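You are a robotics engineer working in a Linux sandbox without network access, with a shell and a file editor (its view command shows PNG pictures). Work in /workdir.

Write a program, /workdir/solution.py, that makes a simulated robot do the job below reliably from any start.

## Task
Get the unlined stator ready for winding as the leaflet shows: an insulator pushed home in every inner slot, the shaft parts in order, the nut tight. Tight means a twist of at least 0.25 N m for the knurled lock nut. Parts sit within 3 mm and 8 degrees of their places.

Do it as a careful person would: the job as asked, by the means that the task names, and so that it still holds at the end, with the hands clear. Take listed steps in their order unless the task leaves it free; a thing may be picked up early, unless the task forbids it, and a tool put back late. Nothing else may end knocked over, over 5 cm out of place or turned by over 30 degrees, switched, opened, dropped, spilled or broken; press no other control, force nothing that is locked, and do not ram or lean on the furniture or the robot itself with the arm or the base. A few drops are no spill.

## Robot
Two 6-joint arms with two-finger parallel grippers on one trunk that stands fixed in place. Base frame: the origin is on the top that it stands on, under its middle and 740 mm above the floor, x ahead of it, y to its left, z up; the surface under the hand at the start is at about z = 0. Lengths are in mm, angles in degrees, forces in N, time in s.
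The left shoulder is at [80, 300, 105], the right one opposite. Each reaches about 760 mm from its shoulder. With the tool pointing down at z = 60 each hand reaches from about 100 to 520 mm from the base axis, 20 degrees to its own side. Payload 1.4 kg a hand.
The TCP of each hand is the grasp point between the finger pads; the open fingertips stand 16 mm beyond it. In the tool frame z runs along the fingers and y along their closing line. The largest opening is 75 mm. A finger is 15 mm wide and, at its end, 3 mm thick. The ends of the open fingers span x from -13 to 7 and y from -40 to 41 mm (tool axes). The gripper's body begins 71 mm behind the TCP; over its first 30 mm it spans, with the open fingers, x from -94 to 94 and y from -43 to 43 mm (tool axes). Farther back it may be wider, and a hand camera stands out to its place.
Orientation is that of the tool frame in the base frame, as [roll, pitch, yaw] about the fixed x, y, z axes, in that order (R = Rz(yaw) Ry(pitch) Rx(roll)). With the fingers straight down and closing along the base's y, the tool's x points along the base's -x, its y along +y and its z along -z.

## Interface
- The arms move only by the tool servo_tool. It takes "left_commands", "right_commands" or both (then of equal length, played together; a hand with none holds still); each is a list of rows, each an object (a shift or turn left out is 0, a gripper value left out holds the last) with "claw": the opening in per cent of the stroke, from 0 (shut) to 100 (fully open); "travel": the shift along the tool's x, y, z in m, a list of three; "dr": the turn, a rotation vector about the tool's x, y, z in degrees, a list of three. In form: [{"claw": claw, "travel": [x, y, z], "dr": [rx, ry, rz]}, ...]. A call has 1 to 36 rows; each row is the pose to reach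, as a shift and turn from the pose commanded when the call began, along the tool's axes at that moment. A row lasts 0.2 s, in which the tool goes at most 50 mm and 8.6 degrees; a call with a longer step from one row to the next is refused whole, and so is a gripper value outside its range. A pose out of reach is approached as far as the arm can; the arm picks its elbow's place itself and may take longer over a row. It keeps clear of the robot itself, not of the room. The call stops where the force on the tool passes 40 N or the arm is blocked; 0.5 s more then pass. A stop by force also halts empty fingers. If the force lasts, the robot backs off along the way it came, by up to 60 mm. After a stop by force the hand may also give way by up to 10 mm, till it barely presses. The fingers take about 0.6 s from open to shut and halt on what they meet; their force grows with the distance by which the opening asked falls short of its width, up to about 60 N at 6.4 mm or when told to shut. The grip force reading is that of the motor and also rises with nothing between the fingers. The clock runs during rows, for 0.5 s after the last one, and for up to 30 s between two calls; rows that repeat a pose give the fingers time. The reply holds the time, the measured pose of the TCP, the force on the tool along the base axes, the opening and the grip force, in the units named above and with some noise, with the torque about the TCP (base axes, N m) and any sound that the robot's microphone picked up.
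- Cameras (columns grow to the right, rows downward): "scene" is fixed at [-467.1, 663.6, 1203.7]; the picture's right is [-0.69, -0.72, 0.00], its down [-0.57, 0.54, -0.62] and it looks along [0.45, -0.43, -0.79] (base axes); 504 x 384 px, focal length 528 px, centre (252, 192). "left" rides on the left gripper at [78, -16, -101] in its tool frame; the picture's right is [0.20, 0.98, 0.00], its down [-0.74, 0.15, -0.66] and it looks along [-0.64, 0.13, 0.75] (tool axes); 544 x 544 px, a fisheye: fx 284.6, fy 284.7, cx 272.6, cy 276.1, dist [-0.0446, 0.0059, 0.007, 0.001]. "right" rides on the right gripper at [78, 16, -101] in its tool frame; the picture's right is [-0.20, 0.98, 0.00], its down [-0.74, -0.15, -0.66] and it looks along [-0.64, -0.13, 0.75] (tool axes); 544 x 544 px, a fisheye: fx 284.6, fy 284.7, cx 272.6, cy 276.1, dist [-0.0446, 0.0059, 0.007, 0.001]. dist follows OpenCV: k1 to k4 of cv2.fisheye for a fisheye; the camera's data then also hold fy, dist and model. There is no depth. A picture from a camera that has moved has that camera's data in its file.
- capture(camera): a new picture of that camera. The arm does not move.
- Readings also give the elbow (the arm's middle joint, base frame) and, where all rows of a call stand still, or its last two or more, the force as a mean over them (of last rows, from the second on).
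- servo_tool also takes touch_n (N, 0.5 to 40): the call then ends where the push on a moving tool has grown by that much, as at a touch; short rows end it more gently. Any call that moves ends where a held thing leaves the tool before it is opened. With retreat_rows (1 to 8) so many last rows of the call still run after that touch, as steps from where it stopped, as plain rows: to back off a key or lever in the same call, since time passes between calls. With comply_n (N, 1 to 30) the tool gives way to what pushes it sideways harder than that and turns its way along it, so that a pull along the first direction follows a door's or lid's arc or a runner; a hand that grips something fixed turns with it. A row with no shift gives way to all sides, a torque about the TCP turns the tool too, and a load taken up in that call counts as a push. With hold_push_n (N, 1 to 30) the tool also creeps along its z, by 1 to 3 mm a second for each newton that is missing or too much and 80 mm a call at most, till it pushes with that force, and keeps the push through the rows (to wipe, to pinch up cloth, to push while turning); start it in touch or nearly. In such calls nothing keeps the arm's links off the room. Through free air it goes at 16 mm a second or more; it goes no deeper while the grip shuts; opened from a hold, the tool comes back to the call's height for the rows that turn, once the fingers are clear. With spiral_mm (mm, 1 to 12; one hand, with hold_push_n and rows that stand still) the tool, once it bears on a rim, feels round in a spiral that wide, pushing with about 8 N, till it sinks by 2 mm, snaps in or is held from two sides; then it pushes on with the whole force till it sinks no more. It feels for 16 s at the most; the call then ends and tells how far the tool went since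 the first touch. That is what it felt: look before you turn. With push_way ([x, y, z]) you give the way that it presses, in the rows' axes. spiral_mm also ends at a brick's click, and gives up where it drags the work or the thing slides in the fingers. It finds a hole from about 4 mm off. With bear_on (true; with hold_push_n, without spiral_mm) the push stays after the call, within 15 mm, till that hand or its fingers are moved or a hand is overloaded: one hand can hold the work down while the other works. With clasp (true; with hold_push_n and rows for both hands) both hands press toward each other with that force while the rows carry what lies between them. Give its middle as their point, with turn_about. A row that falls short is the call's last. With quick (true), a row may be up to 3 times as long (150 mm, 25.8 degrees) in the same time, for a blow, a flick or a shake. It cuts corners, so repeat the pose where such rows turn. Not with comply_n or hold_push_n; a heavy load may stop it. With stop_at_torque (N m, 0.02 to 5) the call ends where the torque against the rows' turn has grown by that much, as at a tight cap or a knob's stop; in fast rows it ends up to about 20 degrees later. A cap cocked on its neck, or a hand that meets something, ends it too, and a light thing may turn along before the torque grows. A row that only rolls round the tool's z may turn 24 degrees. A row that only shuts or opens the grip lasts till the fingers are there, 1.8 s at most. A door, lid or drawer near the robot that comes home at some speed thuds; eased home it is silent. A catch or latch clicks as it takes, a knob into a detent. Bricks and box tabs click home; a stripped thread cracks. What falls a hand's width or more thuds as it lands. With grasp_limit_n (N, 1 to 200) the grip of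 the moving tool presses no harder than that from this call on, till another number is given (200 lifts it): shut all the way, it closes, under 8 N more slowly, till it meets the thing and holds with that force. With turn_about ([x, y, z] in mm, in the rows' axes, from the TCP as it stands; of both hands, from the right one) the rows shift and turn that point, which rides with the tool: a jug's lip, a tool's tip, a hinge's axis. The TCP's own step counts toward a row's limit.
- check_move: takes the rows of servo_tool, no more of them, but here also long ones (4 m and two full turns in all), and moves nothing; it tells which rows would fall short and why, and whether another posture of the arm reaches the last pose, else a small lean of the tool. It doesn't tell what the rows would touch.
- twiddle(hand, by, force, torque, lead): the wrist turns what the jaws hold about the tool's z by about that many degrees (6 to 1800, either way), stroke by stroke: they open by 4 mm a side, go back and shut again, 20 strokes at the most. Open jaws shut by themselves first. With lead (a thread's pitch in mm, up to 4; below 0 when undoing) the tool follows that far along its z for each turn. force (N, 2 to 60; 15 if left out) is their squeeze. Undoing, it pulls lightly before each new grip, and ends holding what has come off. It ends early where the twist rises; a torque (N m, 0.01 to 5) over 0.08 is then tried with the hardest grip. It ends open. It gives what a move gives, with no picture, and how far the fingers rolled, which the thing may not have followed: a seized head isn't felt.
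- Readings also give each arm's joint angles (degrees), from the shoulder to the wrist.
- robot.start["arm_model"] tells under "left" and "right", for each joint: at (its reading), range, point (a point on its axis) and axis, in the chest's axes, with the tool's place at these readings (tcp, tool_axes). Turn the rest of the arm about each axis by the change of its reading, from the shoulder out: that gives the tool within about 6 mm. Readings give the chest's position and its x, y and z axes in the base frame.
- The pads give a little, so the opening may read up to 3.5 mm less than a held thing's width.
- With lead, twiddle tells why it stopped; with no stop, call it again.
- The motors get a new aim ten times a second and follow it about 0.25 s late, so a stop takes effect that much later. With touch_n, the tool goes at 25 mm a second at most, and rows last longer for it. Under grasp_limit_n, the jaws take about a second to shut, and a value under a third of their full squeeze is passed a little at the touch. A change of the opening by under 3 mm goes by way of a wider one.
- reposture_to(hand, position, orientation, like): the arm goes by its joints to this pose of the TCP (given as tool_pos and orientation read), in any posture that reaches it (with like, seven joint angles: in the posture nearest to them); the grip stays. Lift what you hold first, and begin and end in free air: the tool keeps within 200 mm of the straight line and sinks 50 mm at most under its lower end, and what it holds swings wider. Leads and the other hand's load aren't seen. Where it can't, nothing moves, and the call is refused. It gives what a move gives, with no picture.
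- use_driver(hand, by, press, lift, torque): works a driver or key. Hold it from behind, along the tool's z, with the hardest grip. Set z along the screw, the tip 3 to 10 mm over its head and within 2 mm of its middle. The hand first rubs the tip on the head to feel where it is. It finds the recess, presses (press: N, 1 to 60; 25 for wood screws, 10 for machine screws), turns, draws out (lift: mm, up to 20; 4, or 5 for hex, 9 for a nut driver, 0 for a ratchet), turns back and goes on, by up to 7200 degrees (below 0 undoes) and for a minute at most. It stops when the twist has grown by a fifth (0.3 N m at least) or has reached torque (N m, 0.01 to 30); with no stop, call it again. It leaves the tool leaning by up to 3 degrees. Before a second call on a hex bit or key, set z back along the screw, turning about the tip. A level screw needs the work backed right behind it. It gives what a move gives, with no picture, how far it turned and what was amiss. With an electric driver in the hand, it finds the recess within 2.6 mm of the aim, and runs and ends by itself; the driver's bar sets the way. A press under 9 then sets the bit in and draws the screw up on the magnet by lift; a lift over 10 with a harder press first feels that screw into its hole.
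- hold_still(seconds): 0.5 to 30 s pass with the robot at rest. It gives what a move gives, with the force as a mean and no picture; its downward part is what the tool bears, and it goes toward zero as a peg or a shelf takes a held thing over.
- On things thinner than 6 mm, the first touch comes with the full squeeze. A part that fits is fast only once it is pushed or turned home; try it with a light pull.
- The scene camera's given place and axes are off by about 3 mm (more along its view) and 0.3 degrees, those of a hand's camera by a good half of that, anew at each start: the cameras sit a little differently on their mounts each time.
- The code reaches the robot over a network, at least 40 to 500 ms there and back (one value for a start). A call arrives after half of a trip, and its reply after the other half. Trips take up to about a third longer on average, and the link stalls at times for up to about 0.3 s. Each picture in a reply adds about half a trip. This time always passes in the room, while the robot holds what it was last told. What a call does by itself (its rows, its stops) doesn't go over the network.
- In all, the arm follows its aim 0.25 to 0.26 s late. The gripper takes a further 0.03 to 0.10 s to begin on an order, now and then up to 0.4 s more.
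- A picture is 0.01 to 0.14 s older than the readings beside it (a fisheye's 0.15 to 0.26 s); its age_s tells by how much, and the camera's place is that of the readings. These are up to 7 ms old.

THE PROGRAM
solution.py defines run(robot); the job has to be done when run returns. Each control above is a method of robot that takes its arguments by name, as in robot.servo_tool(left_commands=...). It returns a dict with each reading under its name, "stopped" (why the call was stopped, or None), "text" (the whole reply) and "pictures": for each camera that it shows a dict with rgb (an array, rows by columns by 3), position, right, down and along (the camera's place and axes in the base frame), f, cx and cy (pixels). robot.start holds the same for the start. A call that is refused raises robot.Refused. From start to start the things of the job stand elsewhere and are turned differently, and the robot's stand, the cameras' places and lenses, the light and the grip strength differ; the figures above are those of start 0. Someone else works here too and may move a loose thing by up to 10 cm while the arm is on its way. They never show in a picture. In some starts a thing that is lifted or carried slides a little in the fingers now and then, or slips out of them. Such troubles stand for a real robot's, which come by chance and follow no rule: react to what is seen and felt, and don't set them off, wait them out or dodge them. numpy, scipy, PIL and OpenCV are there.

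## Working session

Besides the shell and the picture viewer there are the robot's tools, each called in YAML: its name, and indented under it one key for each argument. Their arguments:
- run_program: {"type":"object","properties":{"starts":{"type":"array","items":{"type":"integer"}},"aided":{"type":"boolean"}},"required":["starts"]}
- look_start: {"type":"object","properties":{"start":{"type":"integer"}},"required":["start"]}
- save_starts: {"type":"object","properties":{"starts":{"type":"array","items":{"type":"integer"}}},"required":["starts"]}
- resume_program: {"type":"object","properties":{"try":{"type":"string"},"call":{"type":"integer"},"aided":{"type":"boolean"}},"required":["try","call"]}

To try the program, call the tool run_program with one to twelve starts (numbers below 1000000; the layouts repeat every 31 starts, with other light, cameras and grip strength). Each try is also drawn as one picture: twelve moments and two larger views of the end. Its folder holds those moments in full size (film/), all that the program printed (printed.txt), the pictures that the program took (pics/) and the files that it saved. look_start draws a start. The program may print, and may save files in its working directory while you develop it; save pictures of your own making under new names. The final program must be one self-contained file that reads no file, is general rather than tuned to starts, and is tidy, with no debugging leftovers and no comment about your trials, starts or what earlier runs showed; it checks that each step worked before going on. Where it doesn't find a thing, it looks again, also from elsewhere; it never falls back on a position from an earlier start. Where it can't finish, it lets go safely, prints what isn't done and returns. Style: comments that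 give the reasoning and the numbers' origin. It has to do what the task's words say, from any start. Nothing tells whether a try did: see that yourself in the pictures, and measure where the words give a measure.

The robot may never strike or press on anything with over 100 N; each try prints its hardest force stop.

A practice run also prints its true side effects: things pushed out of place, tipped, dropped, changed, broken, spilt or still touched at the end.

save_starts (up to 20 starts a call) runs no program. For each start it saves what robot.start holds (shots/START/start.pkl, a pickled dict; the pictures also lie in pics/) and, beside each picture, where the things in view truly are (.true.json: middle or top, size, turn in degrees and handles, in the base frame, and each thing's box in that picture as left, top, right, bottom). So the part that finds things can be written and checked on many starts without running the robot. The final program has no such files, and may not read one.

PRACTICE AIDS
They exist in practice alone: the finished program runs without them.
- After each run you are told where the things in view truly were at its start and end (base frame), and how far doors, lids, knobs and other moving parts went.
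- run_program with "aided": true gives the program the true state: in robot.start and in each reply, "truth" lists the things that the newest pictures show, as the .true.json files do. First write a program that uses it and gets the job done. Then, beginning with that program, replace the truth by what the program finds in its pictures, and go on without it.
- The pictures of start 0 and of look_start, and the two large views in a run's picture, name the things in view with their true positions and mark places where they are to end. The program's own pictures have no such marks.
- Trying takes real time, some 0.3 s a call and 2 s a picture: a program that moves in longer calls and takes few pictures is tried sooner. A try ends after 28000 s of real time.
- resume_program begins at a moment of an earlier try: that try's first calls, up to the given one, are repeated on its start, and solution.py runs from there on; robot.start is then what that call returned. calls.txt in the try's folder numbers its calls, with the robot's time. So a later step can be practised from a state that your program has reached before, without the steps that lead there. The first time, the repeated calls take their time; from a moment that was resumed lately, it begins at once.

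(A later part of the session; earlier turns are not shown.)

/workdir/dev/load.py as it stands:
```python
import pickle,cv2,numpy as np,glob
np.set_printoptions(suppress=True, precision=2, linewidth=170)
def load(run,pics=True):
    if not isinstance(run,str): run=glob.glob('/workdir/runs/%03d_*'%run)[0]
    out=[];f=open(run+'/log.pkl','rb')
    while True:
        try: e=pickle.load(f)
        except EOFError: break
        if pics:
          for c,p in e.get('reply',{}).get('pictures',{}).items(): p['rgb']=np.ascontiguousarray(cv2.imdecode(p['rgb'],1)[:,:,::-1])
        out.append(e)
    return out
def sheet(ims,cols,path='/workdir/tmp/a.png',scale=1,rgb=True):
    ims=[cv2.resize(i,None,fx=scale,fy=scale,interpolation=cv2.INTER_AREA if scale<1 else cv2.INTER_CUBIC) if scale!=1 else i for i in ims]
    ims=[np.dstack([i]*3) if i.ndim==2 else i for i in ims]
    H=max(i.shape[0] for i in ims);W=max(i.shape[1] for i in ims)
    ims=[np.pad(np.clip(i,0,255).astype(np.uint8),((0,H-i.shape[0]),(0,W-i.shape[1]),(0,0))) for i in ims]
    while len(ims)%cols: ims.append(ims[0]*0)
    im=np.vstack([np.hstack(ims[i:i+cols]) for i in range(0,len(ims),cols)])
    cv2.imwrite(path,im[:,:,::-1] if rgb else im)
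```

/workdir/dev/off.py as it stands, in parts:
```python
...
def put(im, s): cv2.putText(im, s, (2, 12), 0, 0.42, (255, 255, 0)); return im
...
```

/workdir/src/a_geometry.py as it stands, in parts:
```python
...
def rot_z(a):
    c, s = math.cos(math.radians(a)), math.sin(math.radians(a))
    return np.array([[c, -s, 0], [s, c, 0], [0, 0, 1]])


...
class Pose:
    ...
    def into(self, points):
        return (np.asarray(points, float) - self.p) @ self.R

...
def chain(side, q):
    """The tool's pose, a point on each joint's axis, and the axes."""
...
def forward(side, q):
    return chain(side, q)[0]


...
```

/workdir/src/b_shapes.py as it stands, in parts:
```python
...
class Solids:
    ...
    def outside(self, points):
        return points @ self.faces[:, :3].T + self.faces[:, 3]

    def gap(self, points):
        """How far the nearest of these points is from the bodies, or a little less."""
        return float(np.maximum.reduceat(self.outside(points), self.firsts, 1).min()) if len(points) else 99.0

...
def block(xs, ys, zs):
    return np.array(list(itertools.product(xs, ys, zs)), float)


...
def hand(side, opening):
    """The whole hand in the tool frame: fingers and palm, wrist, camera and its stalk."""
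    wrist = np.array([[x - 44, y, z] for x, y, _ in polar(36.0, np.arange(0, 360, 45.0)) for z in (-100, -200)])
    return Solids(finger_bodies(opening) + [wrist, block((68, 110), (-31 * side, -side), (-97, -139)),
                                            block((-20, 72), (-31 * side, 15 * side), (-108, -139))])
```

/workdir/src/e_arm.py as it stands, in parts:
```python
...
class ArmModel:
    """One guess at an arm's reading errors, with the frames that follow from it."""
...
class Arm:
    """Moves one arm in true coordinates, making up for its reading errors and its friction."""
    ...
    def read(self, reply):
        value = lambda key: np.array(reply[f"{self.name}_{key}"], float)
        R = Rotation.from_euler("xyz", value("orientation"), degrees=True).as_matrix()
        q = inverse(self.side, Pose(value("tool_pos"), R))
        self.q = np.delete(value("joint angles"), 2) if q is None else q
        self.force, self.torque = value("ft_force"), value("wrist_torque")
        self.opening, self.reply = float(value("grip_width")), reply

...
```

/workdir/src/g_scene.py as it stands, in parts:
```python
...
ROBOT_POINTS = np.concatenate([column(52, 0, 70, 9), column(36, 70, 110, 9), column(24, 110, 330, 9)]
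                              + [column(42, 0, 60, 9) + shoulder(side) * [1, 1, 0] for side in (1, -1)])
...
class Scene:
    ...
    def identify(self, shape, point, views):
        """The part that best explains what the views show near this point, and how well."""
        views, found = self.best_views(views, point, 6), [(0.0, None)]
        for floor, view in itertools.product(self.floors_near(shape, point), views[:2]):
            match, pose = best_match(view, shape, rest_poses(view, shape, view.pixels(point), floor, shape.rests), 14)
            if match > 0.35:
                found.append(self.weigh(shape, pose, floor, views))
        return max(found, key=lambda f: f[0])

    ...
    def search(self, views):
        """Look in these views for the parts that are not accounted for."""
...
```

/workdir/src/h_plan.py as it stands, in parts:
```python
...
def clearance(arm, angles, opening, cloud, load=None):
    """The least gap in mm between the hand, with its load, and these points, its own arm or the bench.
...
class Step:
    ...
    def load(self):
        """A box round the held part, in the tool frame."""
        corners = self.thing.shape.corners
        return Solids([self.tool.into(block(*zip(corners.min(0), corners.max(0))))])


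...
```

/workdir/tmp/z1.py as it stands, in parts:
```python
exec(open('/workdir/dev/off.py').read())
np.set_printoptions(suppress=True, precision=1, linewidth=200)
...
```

```bash
cd /workdir && export OMP_NUM_THREADS=1 && cat > tmp/pr1.py <<'E'
import sys,re,collections
exec(open('dev/off.py').read())
np.set_printoptions(suppress=True, precision=0, linewidth=200)
out,qr=pickle.load(open('runs/025_start0/probe.pkl','rb'))
class A: pass
arm=Arm.__new__(Arm); arm.side=1; arm.model=ArmModel(1,np.zeros(29)); arm.barred=[]
c=collections.Counter(); bad=[]; cons=[]
for op,kind,Q,t in out:
    m=re.search(r'\(row (\d+): ([^;]*)',t)
    k=int(m[1])-1 if m else len(Q); why=m[2] if m else 'ok'
    if t.startswith('REF'): c['ref']+=1; continue
    c[re.sub(r'\d+','N',why),k<8]+=1
    if k<8: continue
    g=[clearance(arm,q,op,ROBOT_POINTS) if forward(1,q).p[2]>0 else 99 for q in Q[8:k+1]]
    # without the bench
    if 'meet' in why and min(g)>2.5: bad.append((min(g),op,kind,Q[k],why,k))
    n=sum(x<2.5 for x in g[:k-8]); cons.append(n)
print(c); print(len(bad),'missed'); print('conservative rows',np.bincount(cons))
for g,op,kind,q,why,k in sorted(bad,key=lambda b:(b[2],b[3][0])):
    T,P,_=chain(1,q); print('%4.0f'%g,op,kind,k,q,'tcp',T.p,'back',T.out([-97,0,-60]),'cam',T.out([95,-16,-120]),'p4',P[3],'p5',P[4],why[-9:])
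E
python3 tmp/pr1.py | cut -c1-190 | head -120
```

```text
Counter({("the arm would meet the robot's body", False): 360, ('ok', False): 188, ("the arm would meet the robot's body", True): 45, ('joint N at its end (N is at the shoulder)', True): 44, 
94 missed
conservative rows [316  66  75  38  22  15   9   7   2   2   4   0   1   0   1]
  18 28 0 30 [-133.  -14.  144.   60.   84.   32.] tcp [ 21. 403.  23.] back [-82. 432.  62.] cam [ 91. 401. 161.] p4 [-62. 433. 250.] p5 [-54. 424. 177.] ot's body
  23 28 0 28 [-132.   -7.  142.   68.   67.   42.] tcp [ 72. 426.  51.] back [-42. 428.  48.] cam [ 86. 442. 203.] p4 [-76. 450. 234.] p5 [-56. 428. 166.] ot's body
  33 28 0 28 [-123.   -1.  134.   68.   78.   28.] tcp [ 43. 427.  41.] back [-57. 479.  57.] cam [ 85. 424. 190.] p4 [-67. 499. 244.] p5 [-52. 476. 175.] ot's body
  27 28 0 27 [-120.   -8.  145.   59.   72.   48.] tcp [ 78. 434.  23.] back [-33. 451.  39.] cam [118. 444. 172.] p4 [-38. 468. 229.] p5 [-28. 450. 157.] ot's body
  25 28 0 28 [-117.   -4.  140.   69.   68.   38.] tcp [ 95. 422.  51.] back [-13. 460.  48.] cam [114. 433. 203.] p4 [-40. 492. 233.] p5 [-25. 464. 166.] ot's body
   6 28 0 33 [-117.  -41.  131.   85.   95.   42.] tcp [ 35. 380. 120.] back [-48. 410. 193.] cam [144. 356. 226.] p4 [ 19. 380. 365.] p5 [ 15. 387. 291.] ot's body
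  17 28 0 29 [-109.   -8.  138.   70.   76.   35.] tcp [ 89. 416.  51.] back [ -5. 479.  67.] cam [129. 408. 200.] p4 [ -8. 500. 255.] p5 [ -0. 476. 185.] ot's body
  10 28 0 22 [-109.   11.  126.   77.   87.    4.] tcp [ 34. 411.  51.] back [-11. 516.  48.] cam [ 54. 404. 203.] p4 [-29. 566. 228.] p5 [-17. 528. 166.] ot's body
  25 28 0 27 [-107.  -17.  146.   58.   80.   56.] tcp [ 88. 432.  23.] back [-15. 463.  62.] cam [157. 428. 161.] p4 [ 11. 463. 250.] p5 [ 13. 455. 177.] ot's body
  10 28 0 22 [-106.   11.  126.   77.   89.    2.] tcp [ 33. 411.  51.] back [ -4. 519.  48.] cam [ 53. 403. 203.] p4 [-19. 570. 228.] p5 [ -8. 532. 166.] ot's body
  19 28 0 27 [-99. -28. 148.  55.  83. -55.] tcp [ 22. 427.  22.] back [ 85. 489.  95.] cam [-46. 338. 128.] p4 [ 38. 436. 267.] p5 [ 37. 442. 193.] ot's body
  12 28 0 28 [-99. -32. 143.  62.  85. -38.] tcp [ 28. 420.  50.] back [ 71. 496. 123.] cam [-12. 315. 156.] p4 [ 39. 429. 295.] p5 [ 38. 437. 221.] ot's body
  23 28 0 27 [-97. -20. 145.  55.  90.  37.] tcp [ 71. 433.  23.] back [  4. 503.  83.] cam [148. 375. 143.] p4 [ 41. 465. 263.] p5 [ 41. 465. 189.] ot's body
  16 28 0 29 [-95. -11. 142.  66.  74.  41.] tcp [126. 399.  41.] back [ 41. 474.  57.] cam [165. 386. 190.] p4 [ 42. 493. 246.] p5 [ 44. 470. 175.] ot's body
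  16 28 0 29 [-94. -16. 139.  67.  83.  35.] tcp [ 98. 412.  51.] back [ 29. 495.  90.] cam [154. 371. 189.] p4 [ 47. 484. 278.] p5 [ 48. 472. 205.] ot's body
  10 28 0 30 [-94. -12. 141.  70.  75.  38.] tcp [124. 390.  51.] back [ 45. 471.  67.] cam [162. 375. 200.] p4 [ 47. 491. 255.] p5 [ 49. 467. 185.] ot's body
   8 28 0 27 [-94. -37. 150.  64.  56. -85.] tcp [109. 421.  37.] back [155. 428. 141.] cam [-33. 385.  84.] p4 [ 53. 409. 274.] p5 [ 53. 413. 200.] ot's body
   4 28 0 28 [-93.   7. 129.  75. 100. -16.] tcp [ 14. 404.  51.] back [ 43. 514.  48.] cam [ 25. 386. 203.] p4 [ 45. 565. 229.] p5 [ 47. 527. 166.] ot's body
  15 28 0 28 [-92. -34. 145.  69.  90. -87.] tcp [ 12. 418.  51.] back [108. 427. 111.] cam [-82. 394. 171.] p4 [ 55. 422. 291.] p5 [ 55. 422. 217.] ot's body
  19 28 0 27 [-89. -20. 148.  63.  69.  60.] tcp [156. 394.  41.] back [ 57. 448.  57.] cam [197. 390. 190.] p4 [ 62. 461. 248.] p5 [ 62. 446. 175.] ot's body
  30 28 0 29 [-89.   7. 130.  74.  79.  18.] tcp [108. 403.  51.] back [ 70. 510.  48.] cam [128. 394. 203.] p4 [ 67. 561. 230.] p5 [ 66. 523. 166.] ot's body
   8 28 0 15 [-88. -36. 153.  26.  67. -28.] tcp [112. 518.  46.] back [131. 544. 156.] cam [ 34. 388.  72.] p4 [ 63. 411. 259.] p5 [ 65. 455. 199.] ot's body
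  17 28 0 25 [-88. -29. 154.  56. 132.  91.] tcp [-14. 426.  18.] back [-46. 427. 128.] cam [137. 439.  44.] p4 [ 65. 426. 245.] p5 [ 65. 425. 171.] ot's body
   4 50 0 25 [-87. -26. 134.  64.  89.  -9.] tcp [ 65. 447.  80.] back [ 82. 533. 153.] cam [ 58. 335. 186.] p4 [ 68. 457. 325.] p5 [ 69. 467. 251.] ot's body
  23 28 0 29 [-86. -13. 136.  68.  85.  23.] tcp [ 99. 412.  51.] back [ 63. 513.  90.] cam [137. 353. 189.] p4 [ 74. 499. 278.] p5 [ 73. 485. 205.] ot's body
  12 28 0 28 [-85. -24. 140.  64.  90. -32.] tcp [ 48. 424.  51.] back [106. 502. 111.] cam [  4. 338. 171.] p4 [ 74. 460. 291.] p5 [ 74. 460. 217.] ot's body
   7 28 0 31 [-84.  -8. 146.  62.  76.  34.] tcp [133. 373.  23.] back [ 75. 470.  39.] cam [166. 348. 172.] p4 [ 81. 490. 227.] p5 [ 78. 466. 157.] ot's body
  19 50 0 26 [-84. -16. 146.  62.  69.  59.] tcp [166. 396.  41.] back [ 73. 461.  57.] cam [206. 387. 190.] p4 [ 79. 473. 248.] p5 [ 77. 458. 175.] ot's body
  12 50 0 24 [-84.  13. 126.  74.  95.  -8.] tcp [ 53. 422.  41.] back [ 84. 532.  38.] cam [ 65. 404. 193.] p4 [ 92. 585. 219.] p5 [ 88. 545. 156.] ot's body
  32 28 0 19 [ -82.  -22.  154.   44.  114. -101.] tcp [-20. 482.  23.] back [ 87. 447.  39.] cam [-61. 479. 172.] p4 [ 81. 443. 231.] p5 [ 82. 448. 157.] ot's body
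  22 28 0 29 [-81.  -5. 135.  70. 102. -30.] tcp [ 19. 412.  51.] back [ 93. 498.  67.] cam [  6. 373. 200.] p4 [ 93. 520. 255.] p5 [ 89. 494. 185.] ot's body
   7 28 0 29 [-81. -10. 136.  65.  87.  13.] tcp [ 95. 413.  41.] back [ 87. 520.  80.] cam [116. 346. 179.] p4 [ 91. 505. 267.] p5 [ 89. 490. 195.] ot's body
  16 28 0 12 [-81. -27. 157.  10.  75. -17.] tcp [127. 539.  18.] back [143. 566. 128.] cam [ 63. 401.  44.] p4 [ 79. 425. 228.] p5 [ 86. 472. 171.] ot's body
  24 28 0 30 [-79.   1. 138.  64.  81.  21.] tcp [120. 394.  23.] back [ 96. 505.  39.] cam [144. 361. 172.] p4 [102. 527. 226.] p5 [ 97. 500. 157.] ot's body
  19 28 0 29 [-78.  -0. 139.  68. 110. -33.] tcp [  2. 405.  41.] back [ 89. 478.  38.] cam [  2. 383. 193.] p4 [106. 520. 222.] p5 [ 99. 487. 156.] ot's body
  14 28 0 27 [ -78.  -30.  149.   63.   82. -107.] tcp [ 70. 437.  22.] back [146. 394.  95.] cam [-35. 477. 128.] p4 [ 88. 430. 267.] p5 [ 87. 427. 193.] ot's body
  26 28 0 25 [-72. -14. 147.  63. 119. -59.] tcp [-18. 428.  51.] back [ 95. 445.  48.] cam [-30. 410. 203.] p4 [114. 467. 237.] p5 [108. 447. 166.] ot's body
  24 28 0 27 [-69. -20. 148.  58. 101. -61.] tcp [ 37. 433.  23.] back [143. 448.  62.] cam [-28. 408. 161.] p4 [116. 451. 251.] p5 [114. 444. 177.] ot's body
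   9 28 0 34 [-69.  -9. 140.  73.  83.  17.] tcp [117. 355.  51.] back [122. 468.  67.] cam [132. 316. 200.] p4 [132. 490. 253.] p5 [122. 463. 185.] ot's body
  35 28 0 15 [-69. -28. 151.  28.  58. -44.] tcp [196. 479.  36.] back [227. 488. 146.] cam [ 56. 422.  62.] p4 [108. 424. 254.] p5 [121. 457. 189.] ot's body
   5 28 0 29 [-68. -14. 150.  65.  65.  47.] tcp [176. 320.  41.] back [119. 419.  38.] cam [197. 316. 193.] p4 [123. 457. 225.] p5 [112. 431. 156.] ot's body
   4 28 0 8 [ -68.  -43.  163.   46.  120. -116.] tcp [  7. 482.  41.] back [ 89. 402.  38.] cam [-14. 480. 193.] p4 [ 91. 376. 228.] p5 [ 98. 392. 156.] ot's body
   7 28 0 23 [-67.  10. 126.  76.  94.  -7.] tcp [ 87. 411.  51.] back [145. 509.  48.] cam [ 94. 390. 203.] p4 [167. 557. 229.] p5 [152. 521. 166.] ot's body
  15 50 0 27 [-67. -31. 145.  67.  82. -97.] tcp [ 94. 432.  40.] back [170. 388. 113.] cam [-10. 474. 146.] p4 [112. 423. 285.] p5 [112. 422. 211.] ot's body
  14 28 0 27 [-65.  -0. 144.  60. 114. -43.] tcp [ 15. 427.  23.] back [124. 461.  20.] cam [  6. 408. 175.] p4 [149. 492. 206.] p5 [137. 465. 138.] ot's body
   8 28 0 23 [-65.  11. 126.  76.  93.  -4.] tcp [ 98. 408.  51.] back [155. 506.  48.] cam [104. 387. 203.] p4 [179. 554. 229.] p5 [162. 518. 166.] ot's body
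  12 28 0 31 [-65. -14. 144.  61.  85.  24.] tcp [130. 374.  23.] back [132. 481.  62.] cam [145. 306. 161.] p4 [138. 464. 250.] p5 [132. 452. 177.] ot's body
   8 28 0 27 [ -62.  -33.  151.   62.   90. -103.] tcp [ 83. 435.  23.] back [156. 372.  83.] cam [  0. 485. 143.] p4 [116. 406. 263.] p5 [116. 406. 189.] ot's body
  17 28 0 29 [-57.  -3. 133.  71. 101. -25.] tcp [ 79. 418.  51.] back [178. 474.  67.] cam [ 54. 386. 200.] p4 [188. 494. 254.] p5 [173. 471. 185.] ot's body
  23 50 0 26 [-55.  -7. 143.  66. 116. -49.] tcp [ 34. 440.  51.] back [148. 442.  48.] cam [ 19. 424. 203.] p4 [176. 464. 235.] p5 [161. 442. 166.] ot's body
   9 28 0 30 [-29. -10. 146.  61. 106. -40.] tcp [ 98. 404.  23.] back [208. 379.  39.] cam [ 58. 397. 172.] p4 [224. 391. 228.] p5 [203. 380. 157.] ot's body
   5 28 0 25 [-28. -25. 140.  58.  86. -28.] tcp [185. 378.  50.] back [273. 378. 123.] cam [ 74. 363. 156.] p4 [198. 374. 295.] p5 [206. 378. 221.] ot's body
   3 50 0 25 [-23. -35. 153.  63.  66.  86.] tcp [199. 243.  51.] back [161. 349.  67.] cam [227. 213. 200.] p4 [164. 345. 259.] p5 [162. 344. 185.] ot's body
   3 28 0 21 [-19. -24. 147.  42.  81. -28.] tcp [230. 353.  22.] back [303. 340. 109.] cam [102. 361. 106.] p4 [202. 348. 264.] p5 [221. 355. 193.] ot's body
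   8 28 0 32 [  7.  -2. 141.  70.  74.  26.] tcp [122. 228.  41.] back [227. 272.  38.] cam [115. 207. 193.] p4 [276. 273. 221.] p5 [240. 278. 156.] ot's body
   6 28 0 32 [  7.  -6. 144.  64. 101. -26.] tcp [146. 341.  23.] back [238. 274.  39.] cam [106. 350. 172.] p4 [260. 274. 226.] p5 [234. 277. 157.] ot's body
   9 28 0 31 [  9.  -4. 140.  72.  72.  30.] tcp [123. 218.  51.] back [226. 268.  48.] cam [117. 198. 203.] p4 [273. 268. 232.] p5 [238. 273. 166.] ot's body
   3 28 0 34 [ 10. -11. 141.  73.  81.  20.] tcp [120. 248.  51.] back [230. 272.  67.] cam [ 86. 224. 200.] p4 [253. 266. 254.] p5 [225. 271. 185.] ot's body
   3 28 0 34 [ 18. -43. 131.  84.  92.  18.] tcp [128. 271. 120.] back [216. 270. 193.] cam [ 17. 256. 226.] p4 [139. 274. 365.] p5 [148. 271. 291.] ot's body
   4 28 0 30 [ 25. -24. 150.  61.  80.  54.] tcp [116. 205.  23.] back [209. 258.  62.] cam [ 65. 157. 161.] p4 [192. 239. 250.] p5 [183. 243. 177.] ot's body
  15 28 0 29 [ 26. -13. 144.  66.  73.  45.] tcp [104. 190.  41.] back [210. 230.  57.] cam [ 74. 161. 190.] p4 [224. 218. 246.] p5 [205. 228. 175.] ot's body
   4 50 0 28 [ 29. -42. 141.  67.  79. -36.] tcp [163. 235.  80.] back [192. 168. 167.] cam [ 98. 346. 164.] p4 [143. 253. 323.] p5 [160. 244. 251.] ot's body
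   4 50 0 30 [ 36. -29. 145.  64.  90. -41.] tcp [162. 262.  41.] back [184. 168. 101.] cam [125. 351. 161.] p4 [172. 219. 281.] p5 [172. 219. 207.] ot's body
   5 28 0 29 [ 39. -24. 147.  57.  90. -33.] tcp [164. 246.  23.] back [193. 154.  83.] cam [120. 332. 143.] p4 [177. 204. 263.] p5 [177. 204. 189.] ot's body
  22 50 0 26 [ 43.  -7. 144.  58.  71.  50.] tcp [ 87. 159.  23.] back [198. 179.  39.] cam [ 52. 137. 172.] p4 [208. 165. 229.] p5 [193. 178. 157.] ot's body
  13 28 0 15 [ 44. -36. 161.  15. 103.  15.] tcp [237. 164.  18.] back [266. 151. 128.] cam [ 94. 212.  44.] p4 [132. 230. 228.] p5 [166. 197. 171.] ot's body
   3 28 0 30 [ 47. -36. 152.  65. 108.  92.] tcp [142. 226.  22.] back [194. 279. 109.] cam [ 64. 124. 106.] p4 [136. 219. 267.] p5 [135. 219. 193.] ot's body
   5 28 0 30 [ 51. -30. 144.  67.  90.  46.] tcp [101. 199.  51.] back [198. 191. 111.] cam [  5. 191. 171.] p4 [145. 195. 291.] p5 [145. 195. 217.] ot's body
  12 28 0 28 [ 59. -32. 150.  63.  98. 100.] tcp [108. 181.  22.] back [174. 239.  95.] cam [ 36.  96. 128.] p4 [125. 193. 267.] p5 [124. 194. 193.] ot's body
  19 50 0 27 [ 59. -29. 144.  67.  72. -99.] tcp [121. 179.  40.] back [ 53. 151. 127.] cam [233. 241. 124.] p4 [132. 179. 285.] p5 [130. 182. 211.] ot's body
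   3 28 0 31 [ 63. -30. 150.  60.  90. -38.] tcp [128. 226.  23.] back [110. 131.  83.] cam [131. 322. 143.] p4 [120. 183. 263.] p5 [120. 183. 189.] ot's body
   8 28 0 20 [ 67. -30. 162.  48. 123. -88.] tcp [218. 254.  23.] back [115. 206.  20.] cam [225. 274. 175.] p4 [103. 199. 212.] p5 [103. 200. 138.] ot's body
   5 28 0 27 [ 67.  12. 127.  73.  79.  17.] tcp [ 69. 171.  41.] back [146.  87.  38.] cam [ 47. 170. 193.] p4 [170.  41. 219.] p5 [155.  77. 156.] ot's body
  16 28 0 24 [ 68. -23. 155.  57. 122. -73.] tcp [211. 255.  41.] back [118. 188.  38.] cam [213. 276. 193.] p4 [112. 169. 229.] p5 [107. 180. 156.] ot's body
   7 28 0 29 [ 69.  12. 131.  69.  85.   7.] tcp [ 80. 196.  23.] back [137.  98.  20.] cam [ 59. 200. 175.] p4 [159.  49. 201.] p5 [144.  86. 138.] ot's body
  20 28 0 26 [ 70. -21. 149.  62. 112. -66.] tcp [189. 239.  41.] back [105. 163.  57.] cam [206. 276. 190.] p4 [113. 155. 248.] p5 [109. 167. 175.] ot's body
   4 28 0 33 [ 72.  -3. 140.  73. 104. -22.] tcp [135. 254.  51.] back [119. 141.  48.] cam [121. 270. 203.] p4 [129.  92. 230.] p5 [117. 128. 166.] ot's body
   4 28 0 28 [ 85. -23. 142.  61.  90. -30.] tcp [ 93. 180.  41.] back [ 53.  92. 101.] cam [118. 273. 161.] p4 [ 75. 140. 281.] p5 [ 75. 140. 207.] ot's body
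   5 28 0 28 [ 86. -25. 143.  62.  90. -44.] tcp [ 99. 181.  41.] back [ 37. 106. 101.] cam [148. 264. 161.] p4 [ 71. 147. 281.] p5 [ 71. 147. 207.] ot's body
  21 28 0 28 [ 95.  -9. 144.  68. 114. -44.] tcp [149. 210.  51.] back [ 58. 142.  48.] cam [151. 232. 203.] p4 [ 45. 105. 234.] p5 [ 47. 134. 166.] ot's body
  12 28 0 27 [104.  -7. 142.  67. 115. -45.] tcp [132. 186.  51.] back [ 29. 136.  48.] cam [138. 207. 203.] p4 [ 10. 103. 235.] p5 [ 17. 131. 166.] ot's body
   4 28 1 8 [ 68. -30. 150.  60.  90. -59.] tcp [135. 214.  23.] back [ 77. 136.  83.] cam [179. 300. 143.] p4 [108. 179. 263.] p5 [108. 179. 189.] ot's body
   6 50 1 11 [  69.  -27.  148.   58.   90. -106.] tcp [154. 172.  23.] back [ 57. 165.  83.] cam [247. 196. 143.] p4 [110. 169. 263.] p5 [110. 169. 189.] ot's body
  13 28 1 29 [ 79. -30. 152.  17.  83.  -8.] tcp [94. 49. 46.] back [ 94.  17. 156.] cam [ 77. 200.  72.] p4 [ 84. 176. 255.] p5 [ 94. 128. 199.] ot's body
   7 28 1 8 [ 86. -26. 151.  61. 100. -60.] tcp [134. 212.  23.] back [ 45. 152.  62.] cam [182. 263. 161.] p4 [ 70. 160. 250.] p5 [ 70. 168. 177.] ot's body
  17 28 1 30 [105. -11. 117.  74. 124.  89.] tcp [ 57.  72. 117.] back [102.  59. 221.] cam [-88.  96. 164.] p4 [  3.  88. 354.] p5 [  3.  87. 280.] ot's body
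  15 50 2 30 [ 75.  48.  63.  70.  48. -93.] tcp [ 101. -167.   18.] back [  70. -174.  128.] cam [ 245. -119.   44.] p4 [ 178. -152.  245.] p5 [ 178. -150.  171.] ot's body
   3 28 2 33 [ 77.  40.  72.  51.  51. -65.] tcp [  98. -191.   46.] back [  71. -208.  156.] cam [217. -97.  72.] p4 [ 160. -129.  270.] p5 [ 165. -149.  199.] ot's body
  11 50 2 32 [ 80.  33.  89.  27.  75. -23.] tcp [ 120. -190.   19.] back [ 106. -235.  123.] cam [147. -46.  66.] p4 [130. -98. 245.] p5 [ 136. -136.  182.] ot's body
  13 28 2 30 [ 82.  50.  55.  75.  72. -89.] tcp [ 113. -173.   22.] back [  40. -184.  109.] cam [ 237. -139.  106.] p4 [ 122. -171.  267.] p5 [ 122. -172.  193.] ot's body
   3 28 2 32 [83. 30. 90. 26. 88. -3.] tcp [ 114. -188.   37.] back [ 117. -235.  141.] cam [ 90. -44.  84.] p4 [106. -91. 261.] p5 [ 111. -132.  200.] ot's body
  12 28 2 32 [ 84.  26. 105.   7.  90.  -0.] tcp [ 112. -186.   18.] back [ 115. -218.  128.] cam [ 81. -38.  44.] p4 [ 99. -59. 226.] p5 [ 104. -108.  171.] ot's body
  14 28 2 31 [ 85.  40.  58.  48. 117.  34.] tcp [ 163. -234.  116.] back [ 187. -255.  226.] cam [  41. -144.  142.] p4 [ 101. -140.  331.] p5 [ 105. -181.  269.] other arm
  19 28 2 22 [ 87.  55.  50.  86.  94. -18.] tcp [105. -99.  23.] back [  77. -202.   62.] cam [107. -29. 161.] p4 [  85. -188.  249.] p5 [  85. -174.  177.] other arm
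```

```bash
cd /workdir && export OMP_NUM_THREADS=1 && cat > tmp/pr2.py <<'E'
import sys,re,collections
exec(open('dev/off.py').read())
np.set_printoptions(suppress=True, precision=0, linewidth=200)
out,qr=pickle.load(open('runs/025_start0/probe.pkl','rb'))
arm=Arm.__new__(Arm); arm.side=1; arm.model=ArmModel(1,np.zeros(29)); arm.barred=[]
G=block(np.arange(-150,151,8.),np.arange(-150,151,8.),np.arange(4,200,8.))
def gaps(q,op,frame):
    T=forward(1,q); b=hand(1,op)
    P=G+[60,300,0] if frame==0 else G@rot_z(-q[0]).T+[60,300,0]
    X=T.into(P); m=(abs(X-[5,0,-75])<[135,95,155]).all(1); g=np.full(len(G),99.)
    if m.any(): g[m]=np.maximum.reduceat(b.outside(X[m]),b.firsts,1).min(1)
    return g
free=np.full((2,len(G)),99.); F=[]
for op,kind,Q,t in out:
    m=re.search(r'\(row (\d+): ([^;]*)',t); k=int(m[1])-1 if m else len(Q); why=m[2] if m else 'ok'
    if k<8 or kind==2: continue
    for q in Q[max(8,k-4):k]:
        for f in (0,1): free[f]=np.minimum(free[f],gaps(q,op,f))
    if 'meet' in why and kind==0: F.append((Q[k],op,clearance(arm,Q[k],op,ROBOT_POINTS),np.array([gaps(Q[k],op,f) for f in (0,1)],np.float16)))
pickle.dump((G,free,F),open('tmp/pr2.pkl','wb'))
left=[f for f in F if f[2]>2.5]; print(len(F),len(left))
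for it in range(12):
    # a voxel explains a failure if the hand came nearer to it than in any allowed row
    S=np.array([(f[3]<free)&(f[3]<25)&(free>-3) for f in left]); n=S.sum(0); i=np.unravel_index(n.argmax(),n.shape)
    print('frame',i[0],G[i[1]],'explains',n[i],'free gap %.1f'%free[i], [int(f[0][0]) for f,s in zip(left,S) if s[i]][:30]); left=[f for f,s in zip(left,S) if not s[i]]
    if not left: break
ims=[]
for f in (0,1):
    V=free[f].reshape(38,38,25)
    for z in (1,3,5,7,9,11,14,18): ims.append(put(cv2.resize(cv2.applyColorMap(np.clip(V[::-1,::-1,z]*6+60,0,255).astype(np.uint8),cv2.COLORMAP_JET)[:,:,::-1],None,fx=5,fy=5,interpolation=0).copy(),'f%d z%d'%(f,4+8*z)))
sheet(ims,8)
E
time python3 tmp/pr2.py
```

```text
275 83
frame 0 [ 10. 106.  68.] explains 17 free gap -0.8 [-106, -117, -95, -69, -93, -62, -67, -89, -77, -81, -108, -65, -93, -71, -83, -67, -54]
frame 0 [-22.  90.  28.] explains 10 free gap 16.6 [-106, -81, -108, -132, -93, -99, -92, -88, -78, -132]
frame 0 [  10. -110.   36.] explains 7 free gap 7.7 [68, 66, 91, 94, 84, 104, 69]
frame 0 [26. 82. 52.] explains 6 free gap 11.0 [-69, -83, -88, -93, -68, -79]
frame 0 [ 18. -78.  20.] explains 4 free gap 20.3 [68, 24, 44, 66]
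frame 1 [-22.  58. 116.] explains 4 free gap 25.6 [62, 39, -99, 29]
frame 0 [  26. -110.   20.] explains 3 free gap 6.2 [85, 58, 42]
frame 0 [-54. 122.  36.] explains 2 free gap -1.6 [-122, -120]
frame 0 [26. 90. 36.] explains 2 free gap 8.2 [-67, -29]
frame 0 [26. 98. 36.] explains 2 free gap 5.6 [-56, -85]
frame 0 [ 58. -54.  36.] explains 2 free gap -0.9 [7, 71]
frame 1 [ 10.  34. 116.] explains 2 free gap 18.8 [-28, -18]
real	0m26.064s
user	0m23.181s
sys	0m2.837s
```

View /workdir/tmp/a.png

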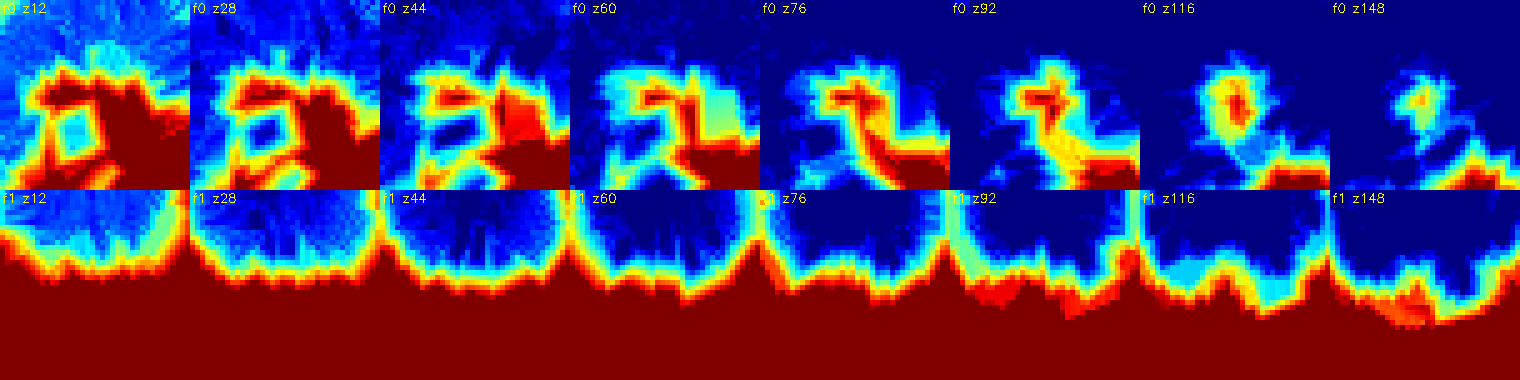

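```bash
cd /workdir && export OMP_NUM_THREADS=1 && cat > tmp/pr3.py <<'E'
import sys,re,collections
exec(open('dev/off.py').read())
np.set_printoptions(suppress=True, precision=0, linewidth=200)
out,qr=pickle.load(open('runs/025_start0/probe.pkl','rb'))
arm=Arm.__new__(Arm); arm.side=1; arm.model=ArmModel(1,np.zeros(29)); arm.barred=[]
cases=[]
for op,kind,Q,t in out:
    m=re.search(r'\(row (\d+): ([^;]*)',t); k=int(m[1])-1 if m else len(Q); why=m[2] if m else 'ok'
    if k<9 or kind!=0: continue
    ok=[(forward(1,q),clearance(arm,q,op,ROBOT_POINTS)) for q in Q[max(8,k-4):k]]
    bad=(forward(1,Q[k]),clearance(arm,Q[k],op,ROBOT_POINTS),Q[k]) if 'meet' in why else None
    cases.append((op,ok,bad))
def pts(x):
    x0,x1,w,h,x2,w2,H=x
    P=[]
    for t in np.linspace(0,1,5):
        ww=w+(w2-w)*t; xx=x1+(x2-x1)*t; z=h+(H-h)*t
        P+=[(xx,y,z) for y in np.linspace(-ww,ww,21)]+[(a,s*ww,z) for a in np.linspace(x0,xx,7) for s in (1,-1)]
    P+=[(x1,y,h/2) for y in np.linspace(-w,w,21)]+[(a,s*w,h/2) for a in np.linspace(x0,x1,7) for s in (1,-1)]
    return np.array(P)+[60,300,0]
def ev(x,v=False):
    P=pts(x); miss=0; cons=0; L=[]
    for op,ok,bad in cases:
        b=hand(1,op)
        for T,g in ok:
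            if g>2.5: cons+=1/(1+math.exp(min(50,(b.gap(T.into(P))-2.5)/1.5)))
        if bad and bad[1]>2.5:
            g=min(bad[1],b.gap(bad[0].into(P))); miss+=1/(1+math.exp(min(50,-(g-2.5)/1.5)))
            if g>2.5: L.append((g,bad))
    if v:
        print('miss',miss,'cons',cons)
        for g,bad in L: T=bad[0]; print('%3.0f'%g,bad[2],'tcp',T.p,'back',T.out([-97,0,-60]),'cam',T.out([95,-16,-120]))
    return miss+0.3*cons
x=np.array([-40,40,104,24,40,60,70.]); best=ev(x)
for step in (16,8,8,4,4,2):
    for i in range(7):
        for s in (1,-1):
            y=x.copy(); y[i]+=s*step; e=ev(y)
            if e<best-1e-3: best,x=e,y
    print(step,x,best,flush=True)
ev(x,True)
E
time python3 tmp/pr3.py
```

```text
16 [-24.  40. 120.  24.  24.  76.  70.] 47.477459527329046
8 [-32.  32. 120.  24.  32.  76.  70.] 44.53274759447984
8 [-32.  24. 120.  24.  40.  76.  62.] 41.18381683687758
4 [-32.  20. 120.  28.  40.  80.  58.] 38.239048990625946
4 [-28.  16. 120.  28.  40.  84.  58.] 36.14973520178822
2 [-26.  14. 118.  28.  38.  86.  58.] 34.160047706167056
miss 20.578161622178072 cons 45.27295361329662
  3 [ 18. -43. 131.  84.  92.  18.] tcp [128. 271. 120.] back [216. 270. 193.] cam [ 17. 256. 226.]
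  6 [-117.  -41.  131.   85.   95.   42.] tcp [ 35. 380. 120.] back [-48. 410. 193.] cam [144. 356. 226.]
  5 [ 39. -24. 147.  57.  90. -33.] tcp [164. 246.  23.] back [193. 154.  83.] cam [120. 332. 143.]
  9 [  9.  -4. 140.  72.  72.  30.] tcp [123. 218.  51.] back [226. 268.  48.] cam [117. 198. 203.]
  3 [ 47. -36. 152.  65. 108.  92.] tcp [142. 226.  22.] back [194. 279. 109.] cam [ 64. 124. 106.]
  6 [  7.  -6. 144.  64. 101. -26.] tcp [146. 341.  23.] back [238. 274.  39.] cam [106. 350. 172.]
  3 [-94. -37. 150.  64.  56. -85.] tcp [109. 421.  37.] back [155. 428. 141.] cam [-33. 385.  84.]
  5 [ 69. -35. 146.  70.  90. 106.] tcp [ 67. 163.  51.] back [145. 221. 111.] cam [  0.  94. 171.]
  8 [  7.  -2. 141.  70.  74.  26.] tcp [122. 228.  41.] back [227. 272.  38.] cam [115. 207. 193.]
  5 [-28. -25. 140.  58.  86. -28.] tcp [185. 378.  50.] back [273. 378. 123.] cam [ 74. 363. 156.]
  5 [ 70. -21. 149.  62. 112. -66.] tcp [189. 239.  41.] back [105. 163.  57.] cam [206. 276. 190.]
  3 [-19. -24. 147.  42.  81. -28.] tcp [230. 353.  22.] back [303. 340. 109.] cam [102. 361. 106.]
  3 [ 10. -11. 141.  73.  81.  20.] tcp [120. 248.  51.] back [230. 272.  67.] cam [ 86. 224. 200.]
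  4 [ 29. -42. 141.  67.  79. -36.] tcp [163. 235.  80.] back [192. 168. 167.] cam [ 98. 346. 164.]
  3 [-23. -35. 153.  63.  66.  86.] tcp [199. 243.  51.] back [161. 349.  67.] cam [227. 213. 200.]
  4 [-87. -26. 134.  64.  89.  -9.] tcp [ 65. 447.  80.] back [ 82. 533. 153.] cam [ 58. 335. 186.]
  4 [ 36. -29. 145.  64.  90. -41.] tcp [162. 262.  41.] back [184. 168. 101.] cam [125. 351. 161.]
real	0m10.844s
user	0m10.721s
sys	0m0.096s
```

```bash
cd /workdir && export OMP_NUM_THREADS=1 && sed -i '/^x=np.array/,$d' tmp/pr3.py && cat >> tmp/pr3.py <<'E'
for x in ([-30,36,100,20,36,100,60],[-30,36,104,20,36,104,56],[-30,30,104,20,30,104,60],[-30,36,100,20,36,100,67],[-30,25,110,20,36,95,60],[-30,36,110,20,36,85,60]): print(x,ev(x))
E
python3 tmp/pr3.py; python3 dev/steps.py '024_start8:380:460' '024_start17:0:120' | cut -c1-300; grep -n "n=405\|^    40[0-9] \|^    41[0-9] " runs/024_start8/printed.txt | head -30
```

```text
[-30, 36, 100, 20, 36, 100, 60] 46.14398833472394
[-30, 36, 104, 20, 36, 104, 56] 41.697114172592336
[-30, 30, 104, 20, 30, 104, 60] 41.938607841161556
[-30, 36, 100, 20, 36, 100, 67] 56.33344196705461
[-30, 25, 110, 20, 36, 95, 60] 41.410883283604406
[-30, 36, 110, 20, 36, 85, 60] 47.866478794969765
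== 024_start8
392 t761 ins [185,171,6] LY L y74 l44>bench[296, 478] m79 !something is in left hand'!
401 t781 ins [186,172,6] LY R y74 l44>bench[372, -182] m74 !right arm stopped: right h!
406 t795 ins [186,174,6] LY L y74 l44>bench[296, 478]
408 t798 ins [186,174,6] LY R y74 l44>bench[372, -182] m76 !right arm stopped: right h!
412 t804 ins [185,173,6] LY L y74 l44>bench[296, 478]
414 t807 ins [185,173,6] LY R y74 l44>bench[372, -182] m76 !right arm stopped: right h!
418 t812 ins [186,174,6] LY L y74 l44>bench[296, 478]
420 t816 ins [186,174,6] LY R y74 l44>bench[372, -182] m74 !right arm stopped: right h!
424 t821 ins [186,174,6] LY L y74 l44>bench[296, 478]
426 t824 ins [186,174,6] LY R y74 l44>bench[372, -182] m77 !right arm stopped: right h!
430 t829 ins [186,173,6] LY L y74 l44>bench[296, 478]
432 t832 ins [186,173,6] LY R y74 l44>bench[372, -182] m77 !right arm stopped: right h!
436 t838 ins [186,174,6] LY L y74 l44>bench[296, 478]
438 t842 ins [186,174,6] LY R y74 l44>bench[372, -182] m76 !right arm stopped: right h!
442 t847 ins [186,174,6] LY L y74 l44>bench[296, 478]
444 t850 ins [186,174,6] LY R y74 l44>bench[372, -182] m76 !right arm stopped: right h!
448 t856 ins [186,174,6] LY L y74 l44>bench[296, 478]
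450 t859 ins [186,174,6] LY R y74 l44>bench[372, -182] m77 !right arm stopped: right h!
454 t864 ins [185,173,6] LY L y74 l44>bench[296, 478]
456 t868 ins [185,173,6] LY R y74 l44>bench[372, -182] m76 !right arm stopped: right h!
460 t874 ins [186,174,6] LY L y74 l44>bench[296, 478]
== 024_start17
253:    400 settle 4.26 [ 0.1  0.6  0.3 -1.6  0.1  0.3] [ 0.1  0.2  1.  -1.   0.1  0.3]
255:    400 MISHAP something is in the left hand's way
257:    404 match 0.74
258:    404 close look True [-0.9  1.1  0.   0.   0.  -5.6]
260:    405 MISHAP the right arm stopped: right hand out of reach, approached as far as the arm can
263:    407 MISHAP the right arm stopped: right hand out of reach, approached as far as the arm can
265:    410 match 0.76
266:    410 close look True [-0.8 -1.3  0.   0.   0.  -1.2]
268:    411 MISHAP the right arm stopped: right hand out of reach, approached as far as the arm can
271:    413 MISHAP the right arm stopped: right hand out of reach, approached as far as the arm can
273:    416 match 0.76
274:    416 close look True [ 0.7  0.7  0.  -0.  -0.   1.2]
276:    417 MISHAP the right arm stopped: right hand out of reach, approached as far as the arm can
279:    419 MISHAP the right arm stopped: right hand out of reach, approached as far as the arm can
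```

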